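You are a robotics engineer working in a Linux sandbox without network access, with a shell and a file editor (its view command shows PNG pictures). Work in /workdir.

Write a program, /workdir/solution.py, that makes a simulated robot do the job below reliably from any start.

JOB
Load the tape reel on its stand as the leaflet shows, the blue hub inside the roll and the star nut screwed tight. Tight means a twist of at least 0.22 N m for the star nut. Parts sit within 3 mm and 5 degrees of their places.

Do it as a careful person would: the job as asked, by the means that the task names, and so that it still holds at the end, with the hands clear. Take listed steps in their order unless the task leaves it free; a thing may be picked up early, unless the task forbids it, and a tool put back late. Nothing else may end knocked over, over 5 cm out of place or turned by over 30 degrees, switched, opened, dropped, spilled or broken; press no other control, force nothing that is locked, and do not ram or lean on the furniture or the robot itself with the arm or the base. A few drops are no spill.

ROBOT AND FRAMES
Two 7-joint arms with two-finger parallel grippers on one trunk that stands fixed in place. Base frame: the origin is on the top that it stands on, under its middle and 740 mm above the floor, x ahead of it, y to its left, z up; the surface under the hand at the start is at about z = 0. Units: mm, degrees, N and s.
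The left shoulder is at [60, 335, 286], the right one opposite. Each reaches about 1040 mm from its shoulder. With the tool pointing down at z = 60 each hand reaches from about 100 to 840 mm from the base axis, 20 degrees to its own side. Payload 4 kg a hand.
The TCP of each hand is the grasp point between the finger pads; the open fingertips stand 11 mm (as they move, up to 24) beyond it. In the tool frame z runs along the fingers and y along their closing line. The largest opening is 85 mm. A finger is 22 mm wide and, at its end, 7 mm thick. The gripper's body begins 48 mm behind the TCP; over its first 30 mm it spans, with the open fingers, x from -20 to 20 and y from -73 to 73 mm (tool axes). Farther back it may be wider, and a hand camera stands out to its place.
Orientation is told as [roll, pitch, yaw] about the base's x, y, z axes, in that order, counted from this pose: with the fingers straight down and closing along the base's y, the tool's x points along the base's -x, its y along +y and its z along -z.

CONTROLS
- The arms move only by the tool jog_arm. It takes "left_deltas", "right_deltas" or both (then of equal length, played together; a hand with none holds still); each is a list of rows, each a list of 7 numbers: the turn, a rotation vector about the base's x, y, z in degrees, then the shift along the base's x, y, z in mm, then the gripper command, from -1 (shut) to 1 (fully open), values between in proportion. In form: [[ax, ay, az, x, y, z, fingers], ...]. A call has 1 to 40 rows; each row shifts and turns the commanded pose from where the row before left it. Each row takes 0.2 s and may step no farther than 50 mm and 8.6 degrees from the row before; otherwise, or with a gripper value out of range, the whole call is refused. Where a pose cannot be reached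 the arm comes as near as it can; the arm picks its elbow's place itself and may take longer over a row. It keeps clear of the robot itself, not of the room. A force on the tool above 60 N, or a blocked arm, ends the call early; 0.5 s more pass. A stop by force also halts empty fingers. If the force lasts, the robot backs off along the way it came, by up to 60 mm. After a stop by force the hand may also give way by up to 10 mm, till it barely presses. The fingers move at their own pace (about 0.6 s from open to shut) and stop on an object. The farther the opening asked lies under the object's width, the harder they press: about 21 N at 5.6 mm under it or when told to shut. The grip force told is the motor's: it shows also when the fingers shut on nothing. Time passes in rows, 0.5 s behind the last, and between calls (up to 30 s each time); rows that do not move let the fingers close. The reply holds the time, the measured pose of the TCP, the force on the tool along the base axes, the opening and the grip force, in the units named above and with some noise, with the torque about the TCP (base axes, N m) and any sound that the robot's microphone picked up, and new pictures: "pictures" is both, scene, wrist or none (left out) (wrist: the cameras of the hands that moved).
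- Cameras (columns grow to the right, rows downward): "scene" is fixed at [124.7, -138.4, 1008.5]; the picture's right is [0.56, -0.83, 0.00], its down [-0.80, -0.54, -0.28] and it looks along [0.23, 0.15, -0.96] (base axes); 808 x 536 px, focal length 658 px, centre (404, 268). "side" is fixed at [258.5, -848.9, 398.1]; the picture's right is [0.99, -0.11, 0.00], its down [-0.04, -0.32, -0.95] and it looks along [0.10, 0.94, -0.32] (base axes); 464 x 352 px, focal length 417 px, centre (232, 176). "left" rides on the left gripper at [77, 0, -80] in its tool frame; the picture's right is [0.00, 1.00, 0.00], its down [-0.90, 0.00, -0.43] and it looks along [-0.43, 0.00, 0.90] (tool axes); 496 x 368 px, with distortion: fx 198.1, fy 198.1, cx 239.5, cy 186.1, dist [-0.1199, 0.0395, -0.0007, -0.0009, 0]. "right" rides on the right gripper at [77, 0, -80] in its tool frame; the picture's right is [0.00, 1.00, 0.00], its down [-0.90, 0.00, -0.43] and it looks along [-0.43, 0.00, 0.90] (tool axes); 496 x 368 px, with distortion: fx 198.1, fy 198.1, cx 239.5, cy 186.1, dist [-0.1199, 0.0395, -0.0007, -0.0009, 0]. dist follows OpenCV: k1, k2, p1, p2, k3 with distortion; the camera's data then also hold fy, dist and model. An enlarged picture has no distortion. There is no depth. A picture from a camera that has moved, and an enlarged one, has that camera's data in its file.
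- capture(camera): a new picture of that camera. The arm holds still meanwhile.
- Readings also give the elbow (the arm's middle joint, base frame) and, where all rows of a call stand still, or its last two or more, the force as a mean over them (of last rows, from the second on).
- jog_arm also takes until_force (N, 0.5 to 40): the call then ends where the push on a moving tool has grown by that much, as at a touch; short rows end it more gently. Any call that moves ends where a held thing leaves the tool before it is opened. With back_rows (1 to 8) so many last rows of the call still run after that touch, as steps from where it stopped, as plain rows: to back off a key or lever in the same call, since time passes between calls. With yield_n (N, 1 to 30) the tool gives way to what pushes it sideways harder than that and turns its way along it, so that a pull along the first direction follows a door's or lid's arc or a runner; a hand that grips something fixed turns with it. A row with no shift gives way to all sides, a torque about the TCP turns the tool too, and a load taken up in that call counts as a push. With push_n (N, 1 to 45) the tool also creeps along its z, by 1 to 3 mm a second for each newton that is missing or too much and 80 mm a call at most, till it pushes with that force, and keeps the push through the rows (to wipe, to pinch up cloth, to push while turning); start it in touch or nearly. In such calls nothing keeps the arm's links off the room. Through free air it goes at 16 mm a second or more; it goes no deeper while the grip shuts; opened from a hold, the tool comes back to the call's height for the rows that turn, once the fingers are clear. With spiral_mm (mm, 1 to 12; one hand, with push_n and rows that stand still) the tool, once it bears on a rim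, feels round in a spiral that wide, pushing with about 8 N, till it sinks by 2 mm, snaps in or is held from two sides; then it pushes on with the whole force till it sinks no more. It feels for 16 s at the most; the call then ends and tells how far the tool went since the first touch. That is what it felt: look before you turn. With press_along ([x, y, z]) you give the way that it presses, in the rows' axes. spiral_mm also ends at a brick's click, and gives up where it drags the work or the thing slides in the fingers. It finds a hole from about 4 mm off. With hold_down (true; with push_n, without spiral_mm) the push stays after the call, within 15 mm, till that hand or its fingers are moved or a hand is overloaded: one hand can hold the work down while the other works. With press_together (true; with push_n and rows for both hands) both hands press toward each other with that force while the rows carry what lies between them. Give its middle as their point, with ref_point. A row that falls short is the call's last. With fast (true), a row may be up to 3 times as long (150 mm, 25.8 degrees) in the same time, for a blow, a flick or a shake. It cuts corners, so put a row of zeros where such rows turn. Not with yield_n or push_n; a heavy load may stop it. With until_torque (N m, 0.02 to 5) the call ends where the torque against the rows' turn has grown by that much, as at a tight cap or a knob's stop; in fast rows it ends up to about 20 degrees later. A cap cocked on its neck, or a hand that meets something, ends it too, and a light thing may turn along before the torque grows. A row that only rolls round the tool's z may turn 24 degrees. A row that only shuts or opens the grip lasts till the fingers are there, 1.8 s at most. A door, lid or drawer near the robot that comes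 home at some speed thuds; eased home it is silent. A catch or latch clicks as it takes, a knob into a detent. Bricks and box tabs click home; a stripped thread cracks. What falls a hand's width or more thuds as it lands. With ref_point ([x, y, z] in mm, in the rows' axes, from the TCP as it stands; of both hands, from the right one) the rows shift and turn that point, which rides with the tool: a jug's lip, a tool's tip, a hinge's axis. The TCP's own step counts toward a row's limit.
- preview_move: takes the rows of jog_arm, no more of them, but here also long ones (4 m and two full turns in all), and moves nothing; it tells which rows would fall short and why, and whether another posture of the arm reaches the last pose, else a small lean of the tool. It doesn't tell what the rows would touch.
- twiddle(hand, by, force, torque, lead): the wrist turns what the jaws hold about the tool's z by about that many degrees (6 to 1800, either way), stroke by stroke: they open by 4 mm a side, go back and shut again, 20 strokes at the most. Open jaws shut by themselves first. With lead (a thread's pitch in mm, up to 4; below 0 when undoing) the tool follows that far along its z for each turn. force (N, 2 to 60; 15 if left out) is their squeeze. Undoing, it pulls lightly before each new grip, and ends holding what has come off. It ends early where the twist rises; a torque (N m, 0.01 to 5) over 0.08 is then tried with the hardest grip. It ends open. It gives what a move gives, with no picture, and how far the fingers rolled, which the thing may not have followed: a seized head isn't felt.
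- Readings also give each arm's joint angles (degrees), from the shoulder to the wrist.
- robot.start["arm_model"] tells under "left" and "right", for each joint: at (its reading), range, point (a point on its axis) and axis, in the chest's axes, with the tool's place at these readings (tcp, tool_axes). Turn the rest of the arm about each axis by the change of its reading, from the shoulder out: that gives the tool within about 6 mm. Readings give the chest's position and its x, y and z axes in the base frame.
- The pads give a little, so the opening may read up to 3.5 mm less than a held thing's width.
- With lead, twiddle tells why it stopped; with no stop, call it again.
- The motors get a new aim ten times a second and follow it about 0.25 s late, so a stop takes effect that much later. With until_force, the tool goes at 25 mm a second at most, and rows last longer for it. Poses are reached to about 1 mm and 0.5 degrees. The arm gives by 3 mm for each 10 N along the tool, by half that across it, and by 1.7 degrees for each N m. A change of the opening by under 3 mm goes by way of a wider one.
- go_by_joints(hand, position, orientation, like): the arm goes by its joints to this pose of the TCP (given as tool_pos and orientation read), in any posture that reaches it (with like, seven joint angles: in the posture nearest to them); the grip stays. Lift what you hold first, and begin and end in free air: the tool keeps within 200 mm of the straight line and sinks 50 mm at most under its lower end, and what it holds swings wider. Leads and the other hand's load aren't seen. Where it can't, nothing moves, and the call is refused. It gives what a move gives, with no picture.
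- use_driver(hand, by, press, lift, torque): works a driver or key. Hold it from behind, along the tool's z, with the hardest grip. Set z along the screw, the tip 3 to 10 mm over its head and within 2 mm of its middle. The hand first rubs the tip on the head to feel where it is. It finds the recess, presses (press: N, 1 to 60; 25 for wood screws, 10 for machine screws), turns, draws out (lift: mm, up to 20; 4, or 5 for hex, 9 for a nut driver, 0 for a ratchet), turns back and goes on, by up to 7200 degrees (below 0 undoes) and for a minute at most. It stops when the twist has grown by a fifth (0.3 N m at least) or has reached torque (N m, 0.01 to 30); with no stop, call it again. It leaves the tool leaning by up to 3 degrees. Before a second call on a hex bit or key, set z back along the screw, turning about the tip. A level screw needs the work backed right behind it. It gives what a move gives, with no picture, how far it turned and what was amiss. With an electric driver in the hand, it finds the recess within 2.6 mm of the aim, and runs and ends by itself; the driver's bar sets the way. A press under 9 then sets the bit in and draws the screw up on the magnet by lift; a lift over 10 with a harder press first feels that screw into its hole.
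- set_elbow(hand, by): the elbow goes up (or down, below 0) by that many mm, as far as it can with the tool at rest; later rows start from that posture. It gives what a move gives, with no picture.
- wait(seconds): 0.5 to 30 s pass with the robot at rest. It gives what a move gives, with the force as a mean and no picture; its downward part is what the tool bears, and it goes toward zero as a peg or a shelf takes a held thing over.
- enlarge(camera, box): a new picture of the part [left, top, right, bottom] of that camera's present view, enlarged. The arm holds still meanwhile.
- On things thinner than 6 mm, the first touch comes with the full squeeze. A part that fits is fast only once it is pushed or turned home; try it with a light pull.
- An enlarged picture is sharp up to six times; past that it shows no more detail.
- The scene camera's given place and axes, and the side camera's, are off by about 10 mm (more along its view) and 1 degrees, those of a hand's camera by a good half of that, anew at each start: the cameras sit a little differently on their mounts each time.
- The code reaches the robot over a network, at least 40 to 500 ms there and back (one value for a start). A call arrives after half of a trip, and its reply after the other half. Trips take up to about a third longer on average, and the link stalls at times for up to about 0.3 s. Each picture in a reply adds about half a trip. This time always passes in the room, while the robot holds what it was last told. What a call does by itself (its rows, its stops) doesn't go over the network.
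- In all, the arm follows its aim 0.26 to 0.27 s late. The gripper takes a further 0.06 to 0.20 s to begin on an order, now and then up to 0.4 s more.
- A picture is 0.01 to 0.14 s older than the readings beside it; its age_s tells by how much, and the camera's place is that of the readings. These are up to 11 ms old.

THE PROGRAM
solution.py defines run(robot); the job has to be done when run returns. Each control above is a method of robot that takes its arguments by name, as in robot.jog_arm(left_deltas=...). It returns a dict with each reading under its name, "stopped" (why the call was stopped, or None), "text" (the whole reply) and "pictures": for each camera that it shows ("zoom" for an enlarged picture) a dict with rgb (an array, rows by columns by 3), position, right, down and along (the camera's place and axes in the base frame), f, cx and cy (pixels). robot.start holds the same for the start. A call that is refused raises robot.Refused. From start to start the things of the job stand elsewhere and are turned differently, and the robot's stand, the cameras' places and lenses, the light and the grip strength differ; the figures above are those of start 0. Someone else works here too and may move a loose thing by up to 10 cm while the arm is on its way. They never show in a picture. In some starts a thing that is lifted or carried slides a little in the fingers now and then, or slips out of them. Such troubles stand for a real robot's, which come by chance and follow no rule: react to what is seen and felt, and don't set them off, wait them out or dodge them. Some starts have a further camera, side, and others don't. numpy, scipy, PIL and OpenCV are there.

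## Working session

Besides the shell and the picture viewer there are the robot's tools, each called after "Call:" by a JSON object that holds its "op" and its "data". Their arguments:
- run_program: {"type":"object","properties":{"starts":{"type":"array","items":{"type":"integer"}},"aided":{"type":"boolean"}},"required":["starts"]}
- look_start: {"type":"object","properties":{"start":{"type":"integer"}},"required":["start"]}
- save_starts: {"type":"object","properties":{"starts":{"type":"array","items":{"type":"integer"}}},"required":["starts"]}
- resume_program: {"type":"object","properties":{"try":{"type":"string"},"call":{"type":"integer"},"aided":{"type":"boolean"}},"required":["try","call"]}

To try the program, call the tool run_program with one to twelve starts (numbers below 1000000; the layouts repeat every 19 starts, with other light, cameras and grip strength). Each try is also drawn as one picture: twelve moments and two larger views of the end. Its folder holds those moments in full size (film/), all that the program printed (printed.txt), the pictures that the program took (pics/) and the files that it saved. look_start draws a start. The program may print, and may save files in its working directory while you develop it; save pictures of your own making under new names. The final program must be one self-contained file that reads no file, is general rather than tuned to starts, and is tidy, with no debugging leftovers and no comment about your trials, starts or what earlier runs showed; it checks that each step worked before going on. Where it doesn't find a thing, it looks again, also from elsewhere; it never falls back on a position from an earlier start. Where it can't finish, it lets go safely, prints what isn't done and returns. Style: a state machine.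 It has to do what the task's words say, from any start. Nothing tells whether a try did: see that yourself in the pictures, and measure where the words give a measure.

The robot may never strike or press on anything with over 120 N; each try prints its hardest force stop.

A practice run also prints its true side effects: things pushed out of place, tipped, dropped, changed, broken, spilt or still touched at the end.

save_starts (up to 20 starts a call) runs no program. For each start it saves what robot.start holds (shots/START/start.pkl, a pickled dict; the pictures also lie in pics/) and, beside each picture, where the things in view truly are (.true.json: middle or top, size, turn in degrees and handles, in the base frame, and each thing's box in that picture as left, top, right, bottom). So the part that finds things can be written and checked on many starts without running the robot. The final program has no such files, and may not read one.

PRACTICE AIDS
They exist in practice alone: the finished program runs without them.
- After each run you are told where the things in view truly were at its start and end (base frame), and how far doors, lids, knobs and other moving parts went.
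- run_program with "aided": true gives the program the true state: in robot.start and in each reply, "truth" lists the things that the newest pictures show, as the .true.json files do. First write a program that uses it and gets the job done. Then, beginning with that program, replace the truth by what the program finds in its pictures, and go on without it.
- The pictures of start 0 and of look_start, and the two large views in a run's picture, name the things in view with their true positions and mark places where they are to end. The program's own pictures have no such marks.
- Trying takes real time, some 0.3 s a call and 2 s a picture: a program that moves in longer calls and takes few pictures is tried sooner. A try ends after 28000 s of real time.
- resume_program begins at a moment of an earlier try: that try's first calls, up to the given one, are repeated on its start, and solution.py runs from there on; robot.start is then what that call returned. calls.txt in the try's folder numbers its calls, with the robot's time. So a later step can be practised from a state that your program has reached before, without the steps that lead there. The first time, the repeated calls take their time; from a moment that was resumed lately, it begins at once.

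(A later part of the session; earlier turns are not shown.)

```bash
cd /workdir; cat w/p3.py; cat w/dev.py
```

```text
# ---------------------------------------------------------------------- the job

CARRY_OVER = SPINDLE_TOP + 9                    # height of a part's underside over the stand
SEAT_TOLERANCE = 5.0
PROBES = np.array([(0, 0), (0, 0), (2, 0), (-2, 0), (0, 1.5), (0, -1.5)])    # along the hand's x and y
STROKE = 120.0                                  # a turn that leaves the nut's lobes lying as before
SIGHT_LINE = np.linspace(CAMERA_PLACE, (0, 0, -20), 8)


class State(Enum):
    SURVEY = auto()
    FIND = auto()
    GRASP = auto()
    SET_DOWN = auto()
    CARRY = auto()
    THREAD = auto()
    SEAT = auto()
    SCREW = auto()
    VERIFY = auto()
    RECOVER = auto()
    FINISH = auto()
    DONE = auto()


class Job:
    """The state machine: each state is a method that returns the next state."""

    SETBACKS_PER_PART = 12

    def __init__(self, robot):
        self.robot = robot
        self.arms = [Arm(robot, "left"), Arm(robot, "right")]
        self.arm = None                 # the arm at work; the other one is parked
        self.table = Table()
        self.scene_shift = np.zeros(3)  # from the fixed camera's given place to its true one
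        self.pose = None                # of the present part, where it lies
        self.hold = None                # of the present part in the hand's frame, while it is held
        self.tight = False
        self.setbacks = 0
        self.grips = []                 # the arm and yaw of each grip tried on the present part

    @property
    def part(self):
        return ORDER[len(self.table.loaded)]

    def run(self):
        state = State.SURVEY
        while state is not State.DONE:
            if self.setbacks > self.SETBACKS_PER_PART:
                state = State.FINISH
            log("==", state.name, ORDER[min(len(self.table.loaded), 6)].name)  # dev
            try:
                state = getattr(self, state.name.lower())()
            except (Trouble, self.robot.Refused) as trouble:
                print(f"{state.name.lower()}: {trouble}")
                self.setbacks += 1
                state = State.DONE if state is State.FINISH else getattr(trouble, "resume", None) or State.RECOVER
        missing = [part.name for part in ORDER if part not in self.table.loaded]
        print("Not done: " + ", ".join(missing) if missing else "The reel is loaded and the star nut is tight.")

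    # ---- arms

    def other(self, arm):
        return self.arms[arm is self.arms[0]]

    def parking(self, arm):
        y = 0.0 if self.table.stand is None else self.table.stand[1]
        return np.array([255, arm.sign * max(320, arm.sign * y + 265), PARK_Z])

    def park(self, arm):
        place = self.parking(arm)
        if norm(arm.position - place) > 10:
            if arm is self.arm:
                self.over_stand(TRAVEL_Z)
            arm.to_height(PARK_Z)
            arm.swing_to(place, arm.heading(place) + 180)
        if arm is self.arm:
            self.arm = None

    def use(self, arm):
        if arm is not self.arm:
            if self.arm:
                self.park(self.arm)
            self.arm = arm
            self.over_stand(TRAVEL_Z)

    def over_stand(self, z, yaw=None):
        """Bring the empty hand upright over the stand."""
        arm, stand = self.arm, self.table.stand
        if arm.aim[2] < LOOK_Z - 5:
            arm.to_height(LOOK_Z)
        if arm.aim[2] < z and apart(arm.aim, stand) > 60:
            arm.move(at(stand, arm.aim[2]), arm.easy_yaw(stand), 0.0)
        arm.move(at(stand, z), arm.easy_yaw(stand) if yaw is None else yaw, 0.0)
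        arm.raise_elbow()

    def plan(self, pose):
        """The arm, yaw and lean with which the hand best gets at the present part."""
        part, table, choices = self.part, self.table, []
        points = hand_points(self.approach_opening())
        for arm in self.arms:
            middle = arm.heading(pose) + 180
            first = middle - 120 + ((pose[5] - middle) % 60 if part is NUT else 0)
            for yaw in np.arange(first, middle + 121, 60 if part is NUT else 5):
                along, across = slopes(pose, yaw)
                lean = arm.best_lean(pose, yaw, along)
                if lean is not None:
                    place, axes = self.grip_place(pose, yaw, lean), hand_axes(yaw, lean)
                    blind = min(clearance(place + SIGHT_LINE @ axes.T, post) for post in table.stack()) < 12
                    tried = sum(arm is other and abs(yaw - before) < 25 for other, before in self.grips[1:])
                    cost = (table.crowding(place + points @ axes.T, part)
                            + (2.0 if part is ROLL else 0.6) * abs(lean - along) + across ** 2 / 2
                            + abs(yaw - middle) / 40 + 6 * blind + 3 * (arm is not self.arm) + 4 * tried
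                            + 100 * (not self.clear_of_other_hand(arm, pose)))
                    choices.append((cost, arm, yaw, lean))
        if not choices:
            raise Trouble(f"the {part.name} is out of reach")
        log("plan", [x.side if isinstance(x, Arm) else round(float(x), 1) for x in min(choices, key=lambda c: c[0])])  # dev
        return min(choices, key=lambda choice: choice[0])[1:]

    def clear_of_other_hand(self, arm, places):
        return apart(places, self.parking(self.other(arm))) > 265

    def approach_opening(self):
        return self.part.width + (-17 if self.part is ROLL else 17)

    def grip_place(self, pose, yaw, lean):
        """The TCP for gripping the present part; fingers that lean against it meet it near their lower corner."""
        lean -= slopes(pose, yaw)[0]
        axes, tips = hand_axes(yaw, lean), fingertips(self.part.width)
        along = 0.0 if self.part is ROLL else np.clip(lean / 25, -1, 1) * 8
        corner = axes @ (11 * np.sign(lean), 0, -tips)
        return pose[:3] + turn((*pose[3:5], 0)) @ at(-axes @ (along, 0, -tips), self.part.tip - corner[2])

    def look_at_part(self, place, margin=14.0):
        """A close picture of the present part, whose underside is at or near place."""
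        return self.arm.look_closely(place[:3] + (0, 0, self.part.height / 2), self.part.radius + margin, self.table.stack())

    def locate_again(self, pose, least):
        """The present part's pose from where the hand is now, or None if it no longer lies near pose."""
        view = self.look_at_part(pose)
        if in_sight(view, self.part, pose) < 0.4:
            log("hidden", in_sight(view, self.part, pose))  # dev
            return pose
        pose, share = locate(view, self.part, pose)
        log("again", pose, round(share, 2), truth(self.part))  # dev
        keep("low", self.part, view, pose)  # dev
        return pose if share > least else None

    # ---- the held part

    def held_place(self):
        return self.arm.position + self.arm.axes @ self.hold[:3]

    def tcp_for(self, xy, z, yaw=None):
        """The TCP that puts the held part, level, at a place."""
        return at(xy, z) - hand_axes(self.arm.yaw if yaw is None else yaw, -self.hold[4]) @ self.hold[:3]

    def bring(self, xy, z, yaw=None, **options):
        touched = self.arm.move(self.tcp_for(xy, z, yaw), yaw, -self.hold[4], **options)
        if not self.fingers_hold():
            raise Trouble(f"the {self.part.name} is no longer between the fingers")
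        return touched

    def fingers_hold(self):
        return abs(self.arm.gap - self.part.width) < 6.5

    def hand_from_part(self):
        """Points of the hand, with the fingers opened again, told from the held part when that is level."""
        opening = max(self.approach_opening(), self.part.width)
        return (hand_points(opening) - self.hold[:3]) @ hand_axes(self.arm.yaw, -self.hold[4]).T

    def measure_hold(self, guided=False):
        """See how the part lies in the fingers now: it may have slid, or also turned unless it is guided."""
        part, view = self.part, self.look_at_part(self.held_place(), 16).from_hand()
        slides = np.arange(-14, 11, 1.0)
        hold, share = match_outline(view, part, self.hold, (0, 0, slides, 0, 0, 0), (0, 1, 5, 0, 0, 0))
        log("hold sunk", hold - self.hold, round(share, 2), truth(part), self.held_place())  # dev
        if not guided:
            changes = (np.arange(-14, 15, 2), 0, slides[::3], 0, np.arange(-30, 31, 6), 0)
            turned = match_outline(view, part, self.hold, changes, (8, 1, 6, 1, 15, 5 * (part in STARS)))
            log("   turned", turned[0] - self.hold, round(turned[1], 2))  # dev
            if turned[1] > share + 0.15:
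                hold, share = turned
        keep("hold", part, view, hold, True)  # dev
        if share > 0.55:
            self.hold = hold
        elif not guided:
            raise Trouble(f"the {part.name} isn't seen in the fingers")

    def lift_off(self):
        """Take the held part gently from the stand, if it is on, at or partly under what is there."""
        part, arm, here = self.part, self.arm, self.held_place()
        overlap = self.table.stack_radius() + part.radius + 8 - apart(here, arm.spindle)
        if overlap <= 0 or here[2] > CARRY_OVER - 2:
            return
        if GREY in self.table.loaded and here[2] + part.radius * np.sin(np.radians(abs(arm.lean + self.hold[4]))) < 25:
            arm.to_height(arm.aim[2] + 4, step=2, feel=5)
            arm.move(arm.aim + at(overlap * unit(azimuth(here[:2] - arm.spindle)), 0), step=5, feel=5)
        elif arm.to_height(arm.aim[2] + CARRY_OVER - here[2], step=4, feel=15) and self.fingers_hold():
            self.let_go()
            raise Trouble(f"the {part.name} sticks on the stand", State.VERIFY)

    def carry_low(self, xy):
        """Take the held part to a place, no higher than the things on the way ask for."""
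        here = self.held_place()
        z = max(self.table.height_over(self.part, here, xy, self.hand_from_part()), here[2])
        if abs(self.arm.lean + self.hold[4]) > 2:
            self.arm.to_height(self.arm.aim[2] + z - here[2])
        self.bring(here, z)
        self.bring(xy, z)

    def spots_in_reach(self, room):
        arm, spots = self.arm, self.table.free_spots(self.part, room)
        return spots[arm.reaches(spots, arm.yaw, -self.hold[4]) & self.clear_of_other_hand(arm, spots)]

    def lower_to(self, xy, z, feel=3.0):
        """Lower the held part, at last slowly, till it bears on something: its height then, or None."""
        touched = self.held_place()[2] > z + 6 and self.bring(xy, z + 4, step=4, feel=feel + 1.5)
        return self.held_place()[2] if touched or self.bring(xy, z - 5, step=0.8, feel=feel) else None

    def let_go(self):
        if self.hold is not None:
            self.table.places[self.part] = self.held_place()[:2]
        self.hold = None
        self.arm.grip(self.approach_opening())
        if self.arm.to_height(self.arm.aim[2] + 25, step=5, feel=8):
            raise Trouble("the fingers caught on something")
        self.arm.to_height(max(LOOK_Z, self.arm.aim[2]))
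        self.arm.grip(OPEN)

    def first_stroke_yaw(self):
        return self.arm.heading(self.arm.spindle) + 180 + STROKE / 2

    def start_thread(self):
        """Turn the nut on without letting go of it, and tell by a light pull whether the thread took."""
        arm, start = self.arm, self.arm.yaw
        log("engage", self.held_place() - at(arm.spindle, 0), arm.force, arm.torque)  # dev
        arm.jog([[0, 0, -STROKE / 15, 0, 0, 0]] * 15, trust=1.0, push_n=4, until_torque=0.25)
        log("turned", arm.stopped, self.held_place() - at(arm.spindle, 0), arm.force, arm.torque, arm.yaw - start, truth(NUT))  # dev
        if arm.stopped:
            arm.move(arm.aim, start + 10)
            return False
        height = arm.position[2]
        arm.to_height(arm.aim[2] + 6, step=0.5, feel=8)
        log("pulled", self.held_place() - at(arm.spindle, 0), arm.force, arm.torque, truth(NUT))  # dev
        return arm.position[2] < height + 1.5 and self.fingers_hold()

    # ---- states

    def survey(self):
        """Find the stand, set both hand cameras right by its screws, and chart the table."""
        def stand_in(view):
            stand = find_stand(view, (450, 50), 330)
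            return stand if stand[3] > 0.68 else None

        table = self.table
        if table.stand is None:
            table.stand = stand_in(View(self.robot.start["pictures"]["scene"]))
        views = self.overview()
        seen = stand_in(views[0])
        for view in views:
            table.stand = stand_in(view) if table.stand is None else table.stand
        if table.stand is None:
            raise Trouble("the stand isn't seen")
        for arm, view in zip(self.arms[::-1], views[:0:-1]):
            if arm.spindle is None:
                self.use(arm)
                self.calibrate_camera()
            view.remount(arm.mount)
        if seen is not None:
            self.scene_shift = self.scene_shift + at(table.stand[:2] - seen[:2], 0)
            views[0].position = views[0].given[0] + self.scene_shift
        table.chart(views[0])
        for view in views:
            table.note(view, table.stand, 520, drift=140 if view is views[0] else 0)
            log("places", {p.name[:6]: [int(v) for v in x] for p, x in table.places.items()})  # dev
        keep_chart(table)  # dev
        return State.FIND

    def overview(self):
        """Park both hands and take the pictures of the fixed camera and of each hand."""
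        for arm in sorted(self.arms, key=lambda arm: arm is not self.arm):
            self.park(arm)
        scene = View(self.robot.capture(camera="scene")["pictures"]["scene"])
        scene.position = scene.position + self.scene_shift
        for arm in self.arms:
            scene.blank(arm.limbs(), 62)
        return [scene] + [arm.look() for arm in self.arms]

    def calibrate_camera(self):
        arm, stand = self.arm, self.table.stand
        middle = stand[2] + 90 * round((arm.heading(stand) + 180 - stand[2]) / 90)
        views, biases = [], []
        for z, swing in ((250, -90), (LOOK_Z, -90), (75, -90), (75, 0), (75, 90)):
            arm.move(at(stand, z), middle + swing, 0.0)
            views.append(arm.look_closely(at(stand, SOCKET_Z), 85 if views else 125))
            biases.append(views[-1].tcp - arm.position)
            if len(views) == 1:
                stand = find_stand(views[0], stand, 60, stand[2] + np.arange(-6, 7, 3))
                if stand[3] < 0.6:
                    self.table.stand = self.arm = None
                    raise Trouble(f"the {arm.side} camera doesn't see the stand")
        arm.move(at(stand, LOOK_Z + 30), middle + 45)
        mount, fitted, misfit = calibrate(views, stand)
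        log("calibrated", arm.side, mount, fitted, round(misfit, 2), np.mean(biases, 0), np.std(biases, 0))  # dev
        if misfit > 0.4:
            raise Trouble(f"the {arm.side} camera doesn't make out the stand's screws")
        bias = np.mean(biases, 0)
        arm.mount, arm.spindle, self.table.stand = mount, fitted[:2], fitted
< truncated lines 313-334 >
...ev
                if score > 1.0:
                    yield xy
                else:
                    doubtful.append((score, xy))
        for _, xy in sorted(doubtful, key=lambda lead: -lead[0])[:4]:
            yield xy

    def guesses(self, lead):
        """Go over a lead, and tell poses that the present part may have there: flat on the table first."""
        part, table = self.part, self.table
        for _ in range(2):
            arm, yaw, lean = self.plan(level_pose(lead))
            self.use(arm)
            arm.move(at(lead, LOOK_Z + 45 * (apart(lead, table.stand) < 110)), yaw, lean)
            view = arm.look()
            view.posts = table.stack()
            table.note(view, lead, 190)
            places = [xy for score, xy in table.sightings(view, part, lead, 150) if score > 1.0]
            if not places or apart(places[0], lead) < 35:
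                break
            lead = places[0]
        yield from map(level_pose, places[:2])
        view = arm.look_closely(at(lead, 20), part.radius + 80, table.stack())
        keep("wide", part, view, level_pose(lead), table=table)  # dev
        yield from likeliest(view, part, table.resting_poses(part, lead, 84))

    def find(self):
        """Look for the present part until a close picture shows it."""
        part = self.part
        for lead in self.leads():
            for guess in self.guesses(lead):
                view = self.look_at_part(guess, 0.15 * part.radius + 14)
                self.pose, share = locate(view, part, guess)
                log("found", self.pose, round(share, 2), truth(part))  # dev
                keep("find", part, view, self.pose)  # dev
                if share > 0.72 and not self.table.is_taken(part, self.pose):
                    self.table.places[part] = self.pose[:2]
                    return State.GRASP
        self.setbacks += 3
        raise Trouble(f"the {part.name} isn't seen anywhere")

    def grasp(self):
        """Come down on the part, looking once more on the way, and grip it."""
        part = self.part
        arm, yaw, lean = self.plan(self.pose)
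        self.use(arm)
        self.grips.append((arm, yaw))
        arm.opening = self.approach_opening()
        place = self.grip_place(self.pose, yaw, lean)
        arm.move(at(place, max(LOOK_Z, place[2] + 50)), yaw, lean)
        arm.raise_elbow()
        arm.to_height(min(arm.aim[2], place[2] + 75))
        if arm.move(place + (0, 0, part.height - part.tip + 14), step=5, feel=5):
            raise Trouble(f"the hand met something over the {part.name}")
        pose = self.locate_again(self.pose, 0.65)
        if pose is None or (part is NUT and abs((pose[5] - self.pose[5] + 30) % 60 - 30) > 8):
            raise Trouble(f"the {part.name} is no longer where it was")
        place = self.grip_place(pose, yaw, lean)
        arm.move(at(place, arm.aim[2]))
        if arm.move(place + (0, 0, 3), step=4, feel=4) or arm.settle(place, 0.8, 0.8, step=1.5, feel=4):
            if arm.position[2] > place[2] + 1:
                raise Trouble(f"the fingers met something at the {part.name}")
        arm.grip(part.width if part is ROLL else SHUT)
        pose = self.locate_again(pose, 0.55) if self.fingers_hold() else None
        if pose is None:
            raise Trouble(f"the fingers didn't get the {part.name}")
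        self.hold = np.r_[(pose[:3] - arm.position) @ arm.axes, 0, slopes(pose, yaw)[0] - lean, pose[5] - yaw]
        log("grip", self.hold, arm.gap)  # dev
        return State.SET_DOWN if is_tilted(pose) or abs(lean) > (0 if part is NUT else 12) else State.CARRY

    def set_down(self):
        """Put the held part on a free spot where an upright hand can grip it."""
        part, arm, table = self.part, self.arm, self.table
        self.setbacks += 1
        self.lift_off()
        spots, hand = self.spots_in_reach(max(15, 50 - part.radius)), self.hand_from_part()
        spots = spots[np.abs(apart(spots, arm.shoulder) - np.mean(WRIST_RANGE)) < np.ptp(WRIST_RANGE) / 2 - 20]
        spots = spots[np.argsort(table.way_costs(part, self.held_place(), spots))]
        spot = next((spot for spot in spots if table.crowding(at(spot, 0) + hand, part) < 5), None)
        if spot is None:
            raise Trouble(f"there is no free spot for the {part.name}")
        log("spot", spot)  # dev
        self.carry_low(spot)
        height = self.lower_to(spot, 0)
        log("set down at", height)  # dev
        if height is not None and height > 8:
            self.measure_hold()
            if self.held_place()[2] > 8:
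                table.bare[apart(table.GRID, spot) < part.radius + 15] = False
                raise Trouble(f"the {part.name} met something on its way down")
        self.let_go()
        return State.FIND

    def carry(self):
        """Take the part toward the stand, round the other parts if it can, and bring it over the spindle."""
        part, arm, table = self.part, self.arm, self.table
        self.lift_off()
        here = self.held_place()
        if here[2] < SOCKET_Z:
            spots = np.vstack([here[:2], self.spots_in_reach(8)])
            spot = spots[np.argmin(table.way_costs(part, here, spots) + 1.5 * table.way_costs(part, arm.spindle, spots))]
            log("via", spot, here)  # dev
            if apart(spot, here) > 20:
                self.carry_low(spot)
        self.bring(self.held_place(), CARRY_OVER)
        self.bring(arm.spindle, CARRY_OVER, self.first_stroke_yaw() if part is NUT else arm.easy_yaw(arm.spindle, 90))
        return State.THREAD

    def thread(self):
        """Get the part onto what guides it, by sight and by feel."""
        part, arm = self.part, self.arm
        yaw = arm.yaw
        for probe in PROBES:
            self.measure_hold()
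            if part is NUT and (abs(self.hold[4]) > 4 or norm(self.hold[:2]) > 2.5):
                raise Trouble("the star nut has turned in the fingers")
            xy = arm.spindle + arm.axes[:2, :2] @ probe
            xy = xy + nudge()  # dev
            above = max(self.held_place()[2], part.entry + 4)
            if apart(self.held_place(), xy) > 3 or self.held_place()[2] < above or abs(arm.yaw - yaw) > 5:
                self.bring(self.held_place(), above)
                self.bring(xy, above, yaw)
            if above > part.entry + 12:
                self.bring(xy, part.entry + 8, step=5, feel=4)
            self.bring(xy, part.entry + 4, step=3, feel=4)
            if apart(self.held_place(), xy) > 0.7:
                arm.settle(self.tcp_for(xy, part.entry + 4), 0.7, 2.0, step=2, feel=4)
            log("at entry", self.held_place() - at(arm.spindle, part.entry))  # dev
            touched = self.bring(xy, part.entry - 6, step=0.8, feel=3)
            if part is NUT:
                if touched and self.start_thread():
                    self.let_go()
                    return State.VERIFY
            else:
                if touched and self.held_place()[2] > part.entry - 2.5:
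                    log("mouth", self.held_place() - at(arm.spindle, part.entry))  # dev
                    arm.circle_down(self.tcp_for(xy, self.held_place()[2]), 1.3, 4.5, feel=7)
                    log("circled", arm.stopped, self.held_place() - at(arm.spindle, part.entry), arm.force)  # dev
                    touched = self.bring(self.held_place(), part.entry - 6, step=0.8, feel=4)
                if not touched or self.held_place()[2] < part.entry - 2.5:
                    return State.SEAT
            arm.to_height(arm.aim[2] + max(part.entry + 5 - self.held_place()[2], 3), step=2, feel=15)
        raise Trouble(f"the {part.name} doesn't go onto the spindle")

    def seat(self):
        """Slide the part down, giving way to the spindle, and let go once it bears at the right height."""
        part, arm = self.part, self.arm
        xy = (arm.spindle + self.held_place()[:2]) / 2
        for attempt, feel in enumerate((3.5, 4, 5, 6, 7, 8, 10, 12)):
            bears = (arm.stopped and self.held_place()[2] < part.seat + 1) or self.lower_to(xy, part.seat, feel)
            log("bears at", bears, self.held_place() - at(arm.spindle, 0), arm.force, arm.torque)  # dev
            if not bears or (attempt % 2 and self.held_place()[2] > part.seat + SEAT_TOLERANCE):
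                self.measure_hold(guided=True)
            here = self.held_place()
            if bears and here[2] < part.seat + SEAT_TOLERANCE:
                self.let_go()
                return State.VERIFY
            if not bears:
                continue
            if norm(arm.force[:2]) > 1.5:
                xy = here[:2] + 0.15 * arm.force[:2]
            else:
                arm.circle_down(self.tcp_for(here, here[2] + 1), 1.0, 4.5, feel=feel + 3)
                xy = self.held_place()[:2]
        raise Trouble(f"the {part.name} doesn't go down to its seat")

    def screw(self):
        """Run the nut down, stroke by stroke in the middle of the wrist's range, and try its twist."""
        arm = self.arm
        start = self.first_stroke_yaw()
        start += (self.pose[5] - start + 30) % 60 - 30
        place = self.grip_place(level_pose(arm.spindle, NUT.seat + 1), start, 0.0)
        arm.opening = self.approach_opening() + 4
        arm.move(place + (0, 0, 35), start, 0.0)
        if arm.settle(place, step=4, feel=5):
            raise Trouble("the fingers met something at the star nut")
        for _ in range(22):
            arm.raise_elbow()
            reply = arm.read(self.robot.twiddle(hand=arm.side, by=STROKE, lead=THREAD_PITCH, torque=TIGHT, force=15), trust=1.0)
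            log("twiddle", reply["stopped"], arm.position, round(arm.yaw - start), arm.gap, reply["fingers rolled"], reply["strokes"], truth(NUT))  # dev
            if arm.stopped:
                break
            arm.move(place, start)
        arm.grip(SHUT)
        if self.fingers_hold():
            arm.jog([[0, 0, -0.5, 0, 0, 0]] * 30, trust=1.0, until_torque=TIGHT - 0.05)
            log("twist", arm.torque, arm.stopped, arm.gap, arm.yaw)  # dev
            self.tight = bool(arm.stopped) and self.fingers_hold()
        self.let_go()
        if not self.tight:
            raise Trouble("the star nut isn't tight", State.VERIFY)
        return State.VERIFY

    def verify(self):
        """See whether the part sits level, in the middle and at its height, and what to do if not."""
        part, arm = self.part, self.arm
        seat = level_pose(arm.spindle, part.seat)
        self.over_stand(part.seat + 115, arm.yaw)
        if part is not NUT or self.tight:
            view = self.look_at_part(seat)
            self.pose, share = locate(view, part, seat)
            log("verify", self.pose - seat, round(share, 2), truth(part))  # dev
            keep("verify", part, view, self.pose)  # dev
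            if share > 0.6 and apart(self.pose, seat) < 1.8:
                self.table.loaded.append(part)
                self.table.places.pop(part, None)
                self.setbacks, self.grips = 0, []
                return State.FINISH if part is NUT else State.FIND
            if share > 0.75 and part is ROLL:
                raise Trouble("the tape roll is off the middle", State.GRASP)
        self.tight = False
        self.over_stand(SPINDLE_TOP + 115, arm.yaw)
        view = self.look_at_part(at(seat, (part.seat + SPINDLE_TOP) / 2), 14 + (SPINDLE_TOP - part.seat) / 2)
        self.pose, share = locate_on_spindle(view, part, seat)
        log("on spindle", self.pose - seat, round(share, 2), truth(part))  # dev
        keep("spindle", part, view, self.pose)  # dev
        if share < 0.7:
            raise Trouble(f"the {part.name} isn't on the spindle", State.FIND)
        if part is NUT:
            return State.SCREW
        raise Trouble(f"the {part.name} isn't down on its seat", State.GRASP)

    def recover(self):
        """After a trouble: set down what is still held, else free the hand; then start on the part anew."""
        if self.table.stand is None or any(arm.spindle is None for arm in self.arms):
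            return State.SURVEY
        if self.arm is None:
            return State.FIND
        if self.hold is not None:
            if self.fingers_hold():
                return State.SET_DOWN
            log("LOST at", self.held_place(), self.arm.gap)  # dev
        at_spindle = apart(self.arm.position, self.arm.spindle) < 25 and self.arm.position[2] < LOOK_Z + 25
        self.let_go()
        log("now", self.arm.look() and truth(self.part))  # dev
        return State.VERIFY if at_spindle else State.FIND

    def finish(self):
        """Leave nothing in the hands, and take them clear."""
        if self.arm:
            if self.hold is not None and self.fingers_hold():
                self.arm.to_height(self.arm.aim[2] - self.held_place()[2] - 3, step=3, feel=4)
            if len(self.table.loaded) < len(ORDER):
                self.let_go()
            self.park(self.arm)
        return State.DONE


def run(robot):
    robot = Spy(robot)  # dev
    Job(robot).run()


import pickle
_print=print
def print(*a): _print('[%d]'%SPY.n,*a); log('!!',*a)
np.set_printoptions(precision=2,suppress=True,linewidth=220)
KEY={CORK:'cork',GREY:'grey',ROLL:'roll',HUB:'hub',WHITE:'white',COLLAR:'collar',NUT:'nut'}
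SPY=None; KEPT=[]
class Spy:
    def __init__(s,r):
        global SPY; SPY=s; s.r=r; s.start=r.start; s.Refused=r.Refused; s.n=0; s.t=0; s.truth={}
    def __getattr__(s,name):
        f=getattr(s.r,name)
        def g(**k):
            s.n+=1; o=f(**k); s.t=o.get('time_s',s.t)
            for t in o.get('truth') or []: s.truth[t['name']]=t
            for key in o:
                if 'sound' in key or 'heard' in key:
                    if o[key]: log('   sound',o[key])
            return o
        return g
LOG=open('log.txt','w')
def log(*a): _print('[%d %.0fs]'%(SPY.n,SPY.t),*[x.replace('the force on the tool changed by as much as was asked; the commanded pose now lies on the row\'s line, as far along as the tool got','touch') if isinstance(x,str) else x for x in a],file=LOG,flush=True)
def truth(p):
    return [(t['centre'],t['yaw'],t.get('tilt')) for n,t in SPY.truth.items() if KEY[p] in n]
def keep(tag,part,view,pose,hand=False,table=None):
    a=[a for a in JOB.arms if a is JOB.arm][0]
    KEPT.append(dict(tag=tag,part=part.name,n=SPY.n,pic=view.picture,gap=view.gap,pose=np.array(pose),hand=hand,
        mount=a.mount,posts=view.posts,truth=truth(part),table=table and (table.stand,[q.name for q in table.loaded],{q.name:x for q,x in table.places.items()})))
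def keep_chart(t):
    im=np.dstack([t.bare*255,np.clip(128+t.to_tall,0,255),(t.to_tall<0)*255]).astype(np.uint8)[::-1,::-1]
    cv2.imwrite('chart.png',cv2.resize(im,None,fx=2,fy=2))
def dump():
    pickle.dump(KEPT,open('kept.pkl','wb'))

_init=Job.__init__
def _i(s,r):
    global JOB; JOB=s; _init(s,r)
Job.__init__=_i

_run=run
def run(robot):
    try: _run(robot)
    finally: dump()

def nudge(): return np.zeros(2)
```

```bash
cd /workdir; sed -n 305,340p w/p3.py; echo ------; head -60 runs/022_start24/log.txt; cat runs/022_start24/printed.txt; ls runs/022_start24 runs/022_start24/film
```

```text
                    raise Trouble(f"the {arm.side} camera doesn't see the stand")
        arm.move(at(stand, LOOK_Z + 30), middle + 45)
        mount, fitted, misfit = calibrate(views, stand)
        log("calibrated", arm.side, mount, fitted, round(misfit, 2), np.mean(biases, 0), np.std(biases, 0))  # dev
        if misfit > 0.4:
            raise Trouble(f"the {arm.side} camera doesn't make out the stand's screws")
        bias = np.mean(biases, 0)
        arm.mount, arm.spindle, self.table.stand = mount, fitted[:2], fitted
        arm.bias, arm.aim, arm.position = arm.bias + bias, arm.aim + bias, arm.position + bias

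    def lookouts(self):
        """Pictures of the whole table: from over the stand, from the parked hands and the fixed camera."""
        first = self.arm or self.arms[0]
        for arm in (first, self.other(first)):
            for swing in (0, -100, 100):
                self.use(arm)
                self.over_stand(TRAVEL_Z, arm.heading(self.table.stand) + 180 + swing)
                yield arm.look()
            if arm is first:
                yield from self.overview()

    def leads(self):
        """Places where the present part may lie, the likeliest first."""
        table, part, doubtful = self.table, self.part, []
        if part in table.places:
            yield table.places[part]
            table.places.pop(part, None)
        for view in self.lookouts():
            for score, xy in list(table.sightings(view, part, table.stand, 520))[:2]:
                log("lead", score, xy)  # dev
                if score > 1.0:
                    yield xy
                else:
                    doubtful.append((score, xy))
        for _, xy in sorted(doubtful, key=lambda lead: -lead[0])[:4]:
            yield xy
------
[0 0s] == SURVEY cork ring
[19 46s] calibrated right [ 1.15  1.25  7.09  0.17 -0.38 -0.17] [460.5  -17.46  -0.36] 0.1 [0.53 0.55 0.35] [0.21 0.25 0.12]
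[20 50s] elbow [ 274.4 -274.2  639.8]
[21 52s]    -> [ 230.4 -229.7  659.5]
[35 79s] calibrated left [ 0.  0. -0. -0.  0. -0.] [ 408.34   -2.01 -240.66] inf [0.73 0.74 0.36] [0.21 0.06 0.17]
[35 79s] !! survey: the left camera doesn't make out the stand's screws
[35 79s] == RECOVER cork ring
[35 79s] == SURVEY cork ring
[53 114s] calibrated left [-6.17 -6.52 19.73 -0.52 -0.11 -1.38] [460.71 -17.01   1.35] 0.12 [0.86 0.82 0.53] [0.2  0.22 0.19]
[53 114s] places {'grey f': [244, -212], 'white ': [754, 168], 'tape r': [316, 99], 'blue h': [529, -203], 'cork r': [424, 100], 'star n': [596, 50], 'thrust': [570, -45]}
[53 114s] places {'grey f': [244, -212], 'white ': [754, 168], 'tape r': [316, 99], 'blue h': [529, -203], 'cork r': [424, 100], 'star n': [596, 50], 'thrust': [570, -45]}
[53 114s] places {'grey f': [244, -212], 'white ': [754, 168], 'tape r': [316, 99], 'blue h': [529, -203], 'cork r': [424, 100], 'star n': [596, 50], 'thrust': [570, -45]}
[53 114s] == FIND cork ring
[53 114s] plan [0.2, 'left', 142.5, 0.0]
[56 132s] found [421.14  99.62   0.     0.     0.     0.  ] 0.98 [([421.0, 99.0, 5.0], -20.0, 0)]
[56 132s] == GRASP cork ring
[56 132s] plan [0.5, 'left', 147.1, 0.0]
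[60 140s] again [421.05  99.49   0.     0.     0.     0.  ] 0.98 [([421.0, 99.0, 5.0], -20.0, 0)]
[65 145s] again [420.29  98.65   0.     0.     0.     0.  ] 0.99 [([420.0, 98.0, 5.0], -19.0, 0)]
[65 145s] grip [   0.41    0.61  -24.13    0.      0.   -147.13] 46.2
[65 145s] == CARRY cork ring
[65 145s] via [420.29  98.65] [420.29  98.65  -0.  ]
[67 150s] == THREAD cork ring
[68 150s] hold sunk [ 0.   -0.33  0.3   0.    0.    0.  ] 0.9 [([462.0, -18.0, 114.0], -19.0, 0)] [462.29 -17.25 109.2 ]
[68 150s]    turned [ 1.41 -0.29 -0.99  0.08 -0.9   0.  ] 0.96
[73 155s] at entry [-0.39 -0.15  4.4 ]
[74 158s] == SEAT cork ring
[76 164s] stop stopped in row 10 (left hand): touch [460.56 -17.18  54.13] [ 0.1 -1.1  1. ] [-0.05  0.03  0.02] 46.2
[76 164s] bears at 30.294935050810736 [-0.58 -0.16 30.29] [ 0.1 -1.1  1. ] [-0.05  0.03  0.02]
[80 170s] == VERIFY cork ring
[82 171s] verify [-0.49 -0.29  0.    0.    0.    0.  ] 0.96 [([460.0, -18.0, 35.0], -19.0, 0)]
[82 171s] == FIND grey flange
[82 171s] plan [9.0, 'right', 213.2, -10.0]
[89 186s] found [ 242.08 -216.76    0.      0.      0.      0.  ] 0.99 [([241.0, -217.0, 8.0], 22.0, 0)]
[89 186s] == GRASP grey flange
[89 186s] plan [6.0, 'right', 212.6, -10.0]
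[93 194s] again [ 241.79 -217.04    0.      0.      0.      0.  ] 0.94 [([241.0, -217.0, 8.0], 22.0, 0)]
[98 199s] again [ 241.54 -217.95    0.      0.      0.      0.  ] 0.79 [([241.0, -218.0, 8.0], 22.0, 0)]
[98 199s] grip [  -3.39    0.36  -30.32    0.     10.   -212.55] 29.5
[98 199s] == CARRY grey flange
[98 199s] via [ 330. -100.] [ 241.54 -217.95   -0.  ]
[102 207s] == THREAD grey flange
[103 207s] hold sunk [ 0.    0.15 -0.1   0.    0.    0.  ] 0.76 [([460.0, -18.0, 116.0], 22.0, 0)] [460.42 -17.74 108.1 ]
[103 207s]    turned [-0.38 -0.09 -0.17  0.54 -0.29  0.  ] 0.71
[104 209s] at entry [0.49 0.08 4.4 ]
[105 212s] == SEAT grey flange
[107 218s] stop stopped in row 9 (right hand): touch [461.93 -16.55  70.45] [ 0.9 -0.9  0.5] [ 0.03  0.01 -0.02] 29.3
[107 218s] bears at 39.900282216841916 [-0.04 -0.52 39.9 ] [ 0.9 -0.9  0.5] [ 0.03  0.01 -0.02]
[111 222s] == VERIFY grey flange
[113 224s] verify [0.45 0.41 0.   0.   0.   0.  ] 0.95 [([460.0, -18.0, 48.0], 22.0, 0)]
[113 224s] == FIND tape roll
[113 224s] plan [3.0, 'left', 137.2, 0.0]
[120 238s] found [312.1   98.54   0.     0.     0.     0.  ] 0.98 [([312.0, 98.0, 10.0], -174.0, 0)]
[120 238s] == GRASP tape roll
[120 238s] plan [0.0, 'left', 137.1, 0.0]
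[124 246s] again [312.05  98.66   0.     0.     0.     0.  ] 0.98 [([312.0, 98.0, 10.0], -174.0, 0)]
[129 251s] again [311.83  98.71   0.     0.     0.     0.  ] 0.95 [([311.0, 98.0, 10.0], -174.0, 0)]
[129 251s] grip [   0.26    0.2   -24.73    0.      0.   -137.08] 52.9
[129 251s] == CARRY tape roll
[129 251s] via [311.83  98.71] [311.83  98.71   0.  ]
[35] survey: the left camera doesn't make out the stand's screws
[308] The reel is loaded and the star nut is tight.
runs/022_start24:
calls.txt
chart.png
film
film.png
kept.pkl
log.txt
pics
printed.txt
solution.py

runs/022_start24/film:
00_0s.png
01_27s.png
02_52s.png
03_90s.png
04_114s.png
05_158s.png
06_199s.png
07_251s.png
08_314s.png
09_434s.png
10_544s.png
11_682s.png
```

```bash
cd /workdir; grep -n -B8 -A14 "fell short" runs/022_start28/log.txt | cut -c1-400; echo ======; grep -n -B8 -A14 "fell short" runs/022_start30/log.txt | cut -c1-400
```

```text
96-right_ft_torque: [-0.04, -0.01, 0.01]
97-right_finger_gap: 85.0
98-right_grip_force: 0.0
99-right_joint angles: [4.9, -16.5, 1.3, 104.7, 0.6, 91.7, 0.2]
100-right_elbow: [-58.0, -345.3, 687.3]
101-left joints allow a turn about the tool's z of: [280.0, -110.0]
102-chest position: [-0.1, -0.0, 285.7]
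103-chest axes: [[1.0, 0.0, 0.0], [0.0, 1.0, 0.0], [0.0, 0.0, 1.0]]
104:[107 205s] !! carry: the left arm fell short of [80. 50. 54.]
105-[107 205s] == RECOVER grey flange
106-[107 205s] == SET_DOWN grey flange
107-[107 205s] spot [350. 430.]
108-[111 212s] stop stopped in row 9 (left hand): touch [348.3  431.62  28.95] [-0.1  0.2  0.9] [ 0.01 -0.08 -0.02] 30.0
109-[111 212s] set down at -0.29995938719745396
110-[115 218s] == FIND grey flange
111-[115 218s] plan [0.0, 'left', 198.9, 0.0]
112-[118 219s] found [348.16 429.86   0.     0.     0.     0.  ] 0.99 [([348.0, 431.0, 8.0], -60.0, 0)]
113-[118 219s] == GRASP grey flange
114-[118 219s] plan [0.0, 'left', 198.6, 0.0]
115-[119 223s] elbow [152.8 668.6 516.2]
116-[120 226s]    -> [144.2 397.2 690.1]
117-[123 230s] again [348.2 430.    0.    0.    0.    0. ] 0.97 [([348.0, 431.0, 8.0], -60.0, 0)]
118-[129 236s] again [348.57 430.27   0.     0.     0.     0.  ] 0.91 [([348.0, 431.0, 8.0], -60.0, 0)]
======
94-right_ft_torque: [0.02, 0.0, 0.04]
95-right_finger_gap: 85.1
96-right_grip_force: 0.0
97-right_joint angles: [3.7, -16.5, 0.5, 104.6, 0.3, 91.8, 0.8]
98-right_elbow: [-58.8, -343.0, 688.5]
99-left joints allow a turn about the tool's z of: [280.0, -100.0]
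100-chest position: [0.0, 0.2, 285.8]
101-chest axes: [[1.0, 0.0, 0.0], [0.0, 1.0, 0.0], [0.0, 0.0, 1.0]]
102:[112 207s] !! carry: the left arm fell short of [111.  60.  51.]
103-[112 207s] == RECOVER grey flange
104-[112 207s] == SET_DOWN grey flange
105-[112 207s] spot [440. 390.]
106-[116 216s] stop stopped in row 9 (left hand): touch [439.96 389.6   29.27] [-0.4  0.   0.5] [ 0.01  0.   -0.01] 29.3
107-[116 216s] set down at -0.0018252616858021042
108-[120 222s] == FIND grey flange
109-[120 222s] plan [0.1, 'left', 183.4, 0.0]
110-[123 224s] found [439.54 389.42   0.     0.     0.     0.  ] 0.96 [([439.0, 390.0, 8.0], -102.0, 0)]
111-[123 224s] == GRASP grey flange
112-[123 224s] plan [0.1, 'left', 183.5, 0.0]
113-[124 228s] elbow [260.4 640.7 488.8]
114-[125 232s]    -> [212.1 419.3 667.8]
115-[128 235s] again [439.35 389.35   0.     0.     0.     0.  ] 0.84 [([439.0, 390.0, 8.0], -102.0, 0)]
116-[133 241s] again [439.16 389.33   0.     0.     0.     0.  ] 0.87 [([439.0, 390.0, 8.0], -102.0, 0)]
```

```bash
cd /workdir; sed -n 1,70p runs/022_start24/calls.txt | cut -c1-260; ls runs/022_start24/pics | head -40; grep -n "via" runs/022_start*/log.txt | cut -c1-140 | awk '{print}' | head -100
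```

```text
1 4.0 s jog_arm
2 12.5 s go_by_joints
3 13.5 s jog_arm
4 21.1 s go_by_joints
5 21.2 s capture
6 21.4 s capture
7 21.6 s capture
8 26.9 s jog_arm
9 30.9 s jog_arm
10 31.0 s enlarge
11 33.2 s jog_arm
12 33.3 s enlarge
13 35.2 s jog_arm
14 35.3 s enlarge
15 39.2 s jog_arm
16 39.2 s enlarge
17 43.1 s jog_arm
18 43.2 s enlarge
19 45.9 s jog_arm
20 50.0 s jog_arm
21 51.9 s set_elbow
22 53.7 s jog_arm
23 56.7 s go_by_joints
24 60.7 s jog_arm
25 64.5 s jog_arm
26 64.6 s enlarge
27 66.8 s jog_arm
28 66.9 s enlarge
29 68.8 s jog_arm
30 68.8 s enlarge
31 72.7 s jog_arm
32 72.8 s enlarge
33 76.6 s jog_arm
34 76.7 s enlarge
35 79.4 s jog_arm
36 83.3 s jog_arm
37 85.1 s jog_arm
38 89.4 s go_by_joints
39 89.5 s capture
40 89.7 s capture
41 89.8 s capture
42 95.6 s jog_arm
43 99.4 s jog_arm
44 99.5 s enlarge
45 101.7 s jog_arm
46 101.8 s enlarge
47 103.7 s jog_arm
48 103.7 s enlarge
49 107.6 s jog_arm
50 107.8 s enlarge
51 111.6 s jog_arm
52 111.7 s enlarge
53 114.4 s jog_arm
54 132.2 s jog_arm
55 132.3 s capture
56 134.2 s enlarge
57 135.7 s jog_arm
58 136.7 s jog_arm
59 139.5 s jog_arm
60 139.6 s enlarge
61 140.6 s jog_arm
62 142.2 s jog_arm
63 143.3 s jog_arm
64 145.1 s jog_arm
65 145.1 s enlarge
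66 147.4 s jog_arm
67 149.7 s jog_arm
68 149.8 s enlarge
69 151.2 s jog_arm
70 152.0 s jog_arm
000_left.json
000_left.png
000_right.json
000_right.png
000_scene.json
000_scene.png
000_side.json
000_side.png
007_scene.json
007_scene.png
008_left.json
008_left.png
009_right.json
009_right.png
013_zoom.json
013_zoom.png
016_zoom.json
016_zoom.png
018_zoom.json
018_zoom.png
021_zoom.json
021_zoom.png
023_zoom.json
023_zoom.png
034_zoom.json
034_zoom.png
037_zoom.json
037_zoom.png
039_zoom.json
039_zoom.png
042_zoom.json
042_zoom.png
044_zoom.json
044_zoom.png
051_scene.json
051_scene.png
052_left.json
052_left.png
053_right.json
053_right.png
runs/022_start22/log.txt:18:[48 112s] via [429.77 129.31] [429.77 129.31   0.  ]
runs/022_start22/log.txt:49:[94 178s] via [320. 240.] [350.39 370.04   0.  ]
runs/022_start22/log.txt:68:[121 218s] via [410. 210.] [447.   275.96   0.  ]
runs/022_start22/log.txt:87:[147 256s] via [204.06 -13.99] [204.06 -13.99   0.  ]
runs/022_start22/log.txt:106:[177 307s] via [300. -70.] [ 295.15 -269.55    0.  ]
runs/022_start22/log.txt:125:[210 361s] via [220. 100.] [209.54 132.79   0.  ]
runs/022_start22/log.txt:149:[242 408s] via [410. -10.] [468.11 -86.18  -0.  ]
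runs/022_start23/log.txt:18:[47 118s] via [270. 180.] [275.8  243.15  -0.  ]
runs/022_start23/log.txt:37:[76 166s] via [361.11 388.47] [361.11 388.47   0.  ]
runs/022_start23/log.txt:56:[101 208s] via [360. 240.] [409.58 229.1    0.  ]
runs/022_start23/log.txt:75:[130 251s] via [185.51  89.04] [185.51  89.04   0.  ]
runs/022_start23/log.txt:96:[165 312s] via [ 360. -110.] [ 574.3  -202.46   -0.  ]
runs/022_start23/log.txt:115:[194 359s] via [380. -10.] [445.32 -47.54   0.  ]
runs/022_start23/log.txt:134:[224 407s] via [424.62  59.59] [424.62  59.59   4.7 ]
runs/022_start24/log.txt:22:[65 145s] via [420.29  98.65] [420.29  98.65  -0.  ]
runs/022_start24/log.txt:41:[98 199s] via [ 330. -100.] [ 241.54 -217.95   -0.  ]
runs/022_start24/log.txt:60:[129 251s] via [311.83  98.71] [311.83  98.71   0.  ]
runs/022_start24/log.txt:79:[158 298s] via [ 510. -130.] [ 530.42 -208.31    0.  ]
runs/022_start24/log.txt:98:[191 352s] via [260. 100.] [756.46 171.3    0.  ]
runs/022_start24/log.txt:117:[219 397s] via [569.11 -46.84] [569.11 -46.84  -0.  ]
runs/022_start24/log.txt:136:[247 436s] via [560.  40.] [596.2   48.97  -0.  ]
runs/022_start25/log.txt:18:[51 126s] via [ 434.49 -139.79] [ 434.49 -139.79    0.  ]
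runs/022_start25/log.txt:39:[77 169s] via [300.  10.] [190.78  -7.57   0.  ]
runs/022_start25/log.txt:58:[109 227s] via [426.04 118.42] [426.04 118.42   0.  ]
runs/022_start25/log.txt:77:[137 276s] via [580. -50.] [ 680.42 -101.51    0.  ]
runs/022_start25/log.txt:93:[158 304s] via [580. -50.] [633.38 -72.77  -0.  ]
runs/022_start25/log.txt:112:[190 360s] via [630.   0.] [730.84  68.34  -0.  ]
runs/022_start25/log.txt:131:[220 408s] via [540.  60.] [559.76  82.46   0.  ]
runs/022_start25/log.txt:150:[247 447s] via [ 500. -120.] [ 517.38 -150.79   -0.  ]
runs/022_start26/log.txt:18:[48 114s] via [430. 160.] [465.67 215.3    0.  ]
runs/022_start26/log.txt:33:[68 139s] via [430. 160.] [430.46 158.62  -0.  ]
runs/022_start26/log.txt:57:[98 195s] via [400. 230.] [420.53 381.45   0.  ]
runs/022_start26/log.txt:74:[121 226s] via [446.87  -5.65] [446.87  -5.65   0.  ]
runs/022_start26/log.txt:93:[148 262s] via [230.65 192.99] [230.65 192.99   0.  ]
runs/022_start26/log.txt:112:[182 318s] via [320. -80.] [ 306.57 -226.19    0.  ]
runs/022_start26/log.txt:131:[211 361s] via [230.  20.] [195.91 -31.86  -0.  ]
runs/022_start26/log.txt:148:[231 386s] via [230.  20.] [227.76  21.08   0.  ]
runs/022_start26/log.txt:170:[258 428s] via [211.07  75.93] [211.07  75.93   0.  ]
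runs/022_start27/log.txt:18:[47 117s] via [440.21  93.13] [440.21  93.13   0.  ]
runs/022_start27/log.txt:39:[72 154s] via [411.86  90.88] [411.86  90.88   0.  ]
runs/022_start27/log.txt:58:[97 195s] via [460. 260.] [445.88 424.49   0.  ]
runs/022_start27/log.txt:73:[116 223s] via [460. 260.] [458.21 286.93   0.  ]
runs/022_start27/log.txt:104:[163 294s] via [330. 290.] [350.31 309.53   0.  ]
runs/022_start27/log.txt:123:[189 333s] via [210. 110.] [155.94  92.36   0.  ]
runs/022_start27/log.txt:142:[221 392s] via [390. -70.] [ 477.37 -275.52    0.  ]
runs/022_start27/log.txt:163:[255 445s] via [230.  60.] [153.55   0.18  -0.  ]
runs/022_start27/log.txt:178:[273 468s] via [230.  60.] [151.83  -1.48  -0.  ]
runs/022_start27/log.txt:199:[305 521s] via [370.4  211.59] [370.4  211.59  -0.  ]
runs/022_start28/log.txt:32:[68 140s] via [200.  60.] [179.26  60.84   0.  ]
runs/022_start28/log.txt:61:[103 194s] via [80. 50.] [272.24 466.12  -0.  ]
runs/022_start28/log.txt:121:[129 236s] via [350. 440.] [348.57 430.27   0.  ]
runs/022_start28/log.txt:140:[156 274s] via [340. 280.] [384.31 295.99  -0.  ]
runs/022_start28/log.txt:161:[183 311s] via [401.53 159.34] [401.53 159.34  -0.  ]
runs/022_start28/log.txt:180:[215 364s] via [170.  10.] [ 323.92 -286.51   -0.  ]
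runs/022_start28/log.txt:199:[243 409s] via [350.  50.] [378.23 -62.5    0.  ]
runs/022_start28/log.txt:220:[272 449s] via [280.  30.] [285.87 -12.81  -0.  ]
runs/022_start29/log.txt:16:[47 119s] via [490. -80.] [510.38 -98.93   0.  ]
runs/022_start29/log.txt:35:[76 164s] via [713.07 147.5 ] [713.07 147.5    0.  ]
runs/022_start29/log.txt:55:[106 217s] via [694.14 -48.16] [694.14 -48.16   0.  ]
runs/022_start29/log.txt:74:[135 258s] via [551.68 128.29] [551.68 128.29   5.4 ]
runs/022_start29/log.txt:94:[164 303s] via [ 420. -150.] [240.61 -61.22   0.  ]
runs/022_start29/log.txt:113:[196 361s] via [440.  80.] [396.93 125.94   0.  ]
runs/022_start29/log.txt:135:[227 411s] via [420.  10.] [391.65 -26.16  -0.  ]
runs/022_start30/log.txt:30:[67 139s] via [220.  70.] [179.88  69.85  -0.  ]
runs/022_start30/log.txt:59:[108 197s] via [110.  60.] [284.49 464.83   0.  ]
runs/022_start30/log.txt:119:[133 241s] via [439.16 389.33] [439.16 389.33   0.  ]
runs/022_start30/log.txt:140:[160 280s] via [370. 230.] [422.84 249.83  -0.  ]
runs/022_start30/log.txt:161:[188 318s] via [230.  20.] [222.   -26.55   0.  ]
runs/022_start30/log.txt:180:[221 372s] via [400. -50.] [ 447.02 -217.4     0.  ]
runs/022_start30/log.txt:199:[253 425s] via [234.67 125.63] [234.67 125.63   0.  ]
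runs/022_start30/log.txt:220:[279 461s] via [440. 110.] [471.7  106.25   0.  ]
runs/022_start31/log.txt:18:[52 122s] via [ 440. -130.] [ 439.21 -190.41   -0.  ]
runs/022_start31/log.txt:37:[79 163s] via [ 330. -130.] [ 210.27 -185.05   -0.  ]
runs/022_start31/log.txt:58:[116 225s] via [320.  20.] [243.2   66.88  -0.  ]
runs/022_start31/log.txt:79:[143 263s] via [580.  10.] [702.01 -12.34   0.  ]
runs/022_start31/log.txt:110:[195 350s] via [ 550. -250.] [ 700.79 -139.79    0.  ]
runs/022_start31/log.txt:129:[223 394s] via [560. -90.] [ 598.03 -104.17    0.  ]
runs/022_start31/log.txt:148:[256 443s] via [410.  80.] [377.22  96.59   0.  ]
runs/022_start32/log.txt:20:[48 116s] via [237.65  26.35] [237.65  26.35   0.  ]
runs/022_start32/log.txt:57:[98 193s] via [290. 480.] [340.31 408.92   0.  ]
runs/022_start32/log.txt:78:[127 241s] via [390. 230.] [407.85 275.57   0.  ]
runs/022_start32/log.txt:97:[154 277s] via [300. -30.] [345.05 -51.72   0.  ]
runs/022_start32/log.txt:116:[187 331s] via [300. -70.] [ 300.55 -218.72   -0.  ]
runs/022_start32/log.txt:137:[217 374s] via [450.  90.] [474.36  88.87   0.  ]
runs/022_start32/log.txt:173:[275 466s] via [220.  70.] [190.04  69.31   0.  ]
runs/022_start33/log.txt:20:[52 133s] via [220. 170.] [185.78 197.19   0.  ]
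runs/022_start33/log.txt:41:[86 198s] via [310. 350.] [253.34 437.88   0.  ]
runs/022_start33/log.txt:60:[117 244s] via [455.49 231.96] [455.49 231.96   3.4 ]
runs/022_start33/log.txt:81:[144 283s] via [400.99  94.17] [400.99  94.17  -0.  ]
runs/022_start33/log.txt:102:[175 338s] via [360.  20.] [ 370.6  -172.68   -0.  ]
runs/022_start33/log.txt:121:[207 395s] via [380. 290.] [407.92 424.1    0.  ]
runs/022_start33/log.txt:152:[245 462s] via [250. 110.] [142.83  28.48   0.  ]
```

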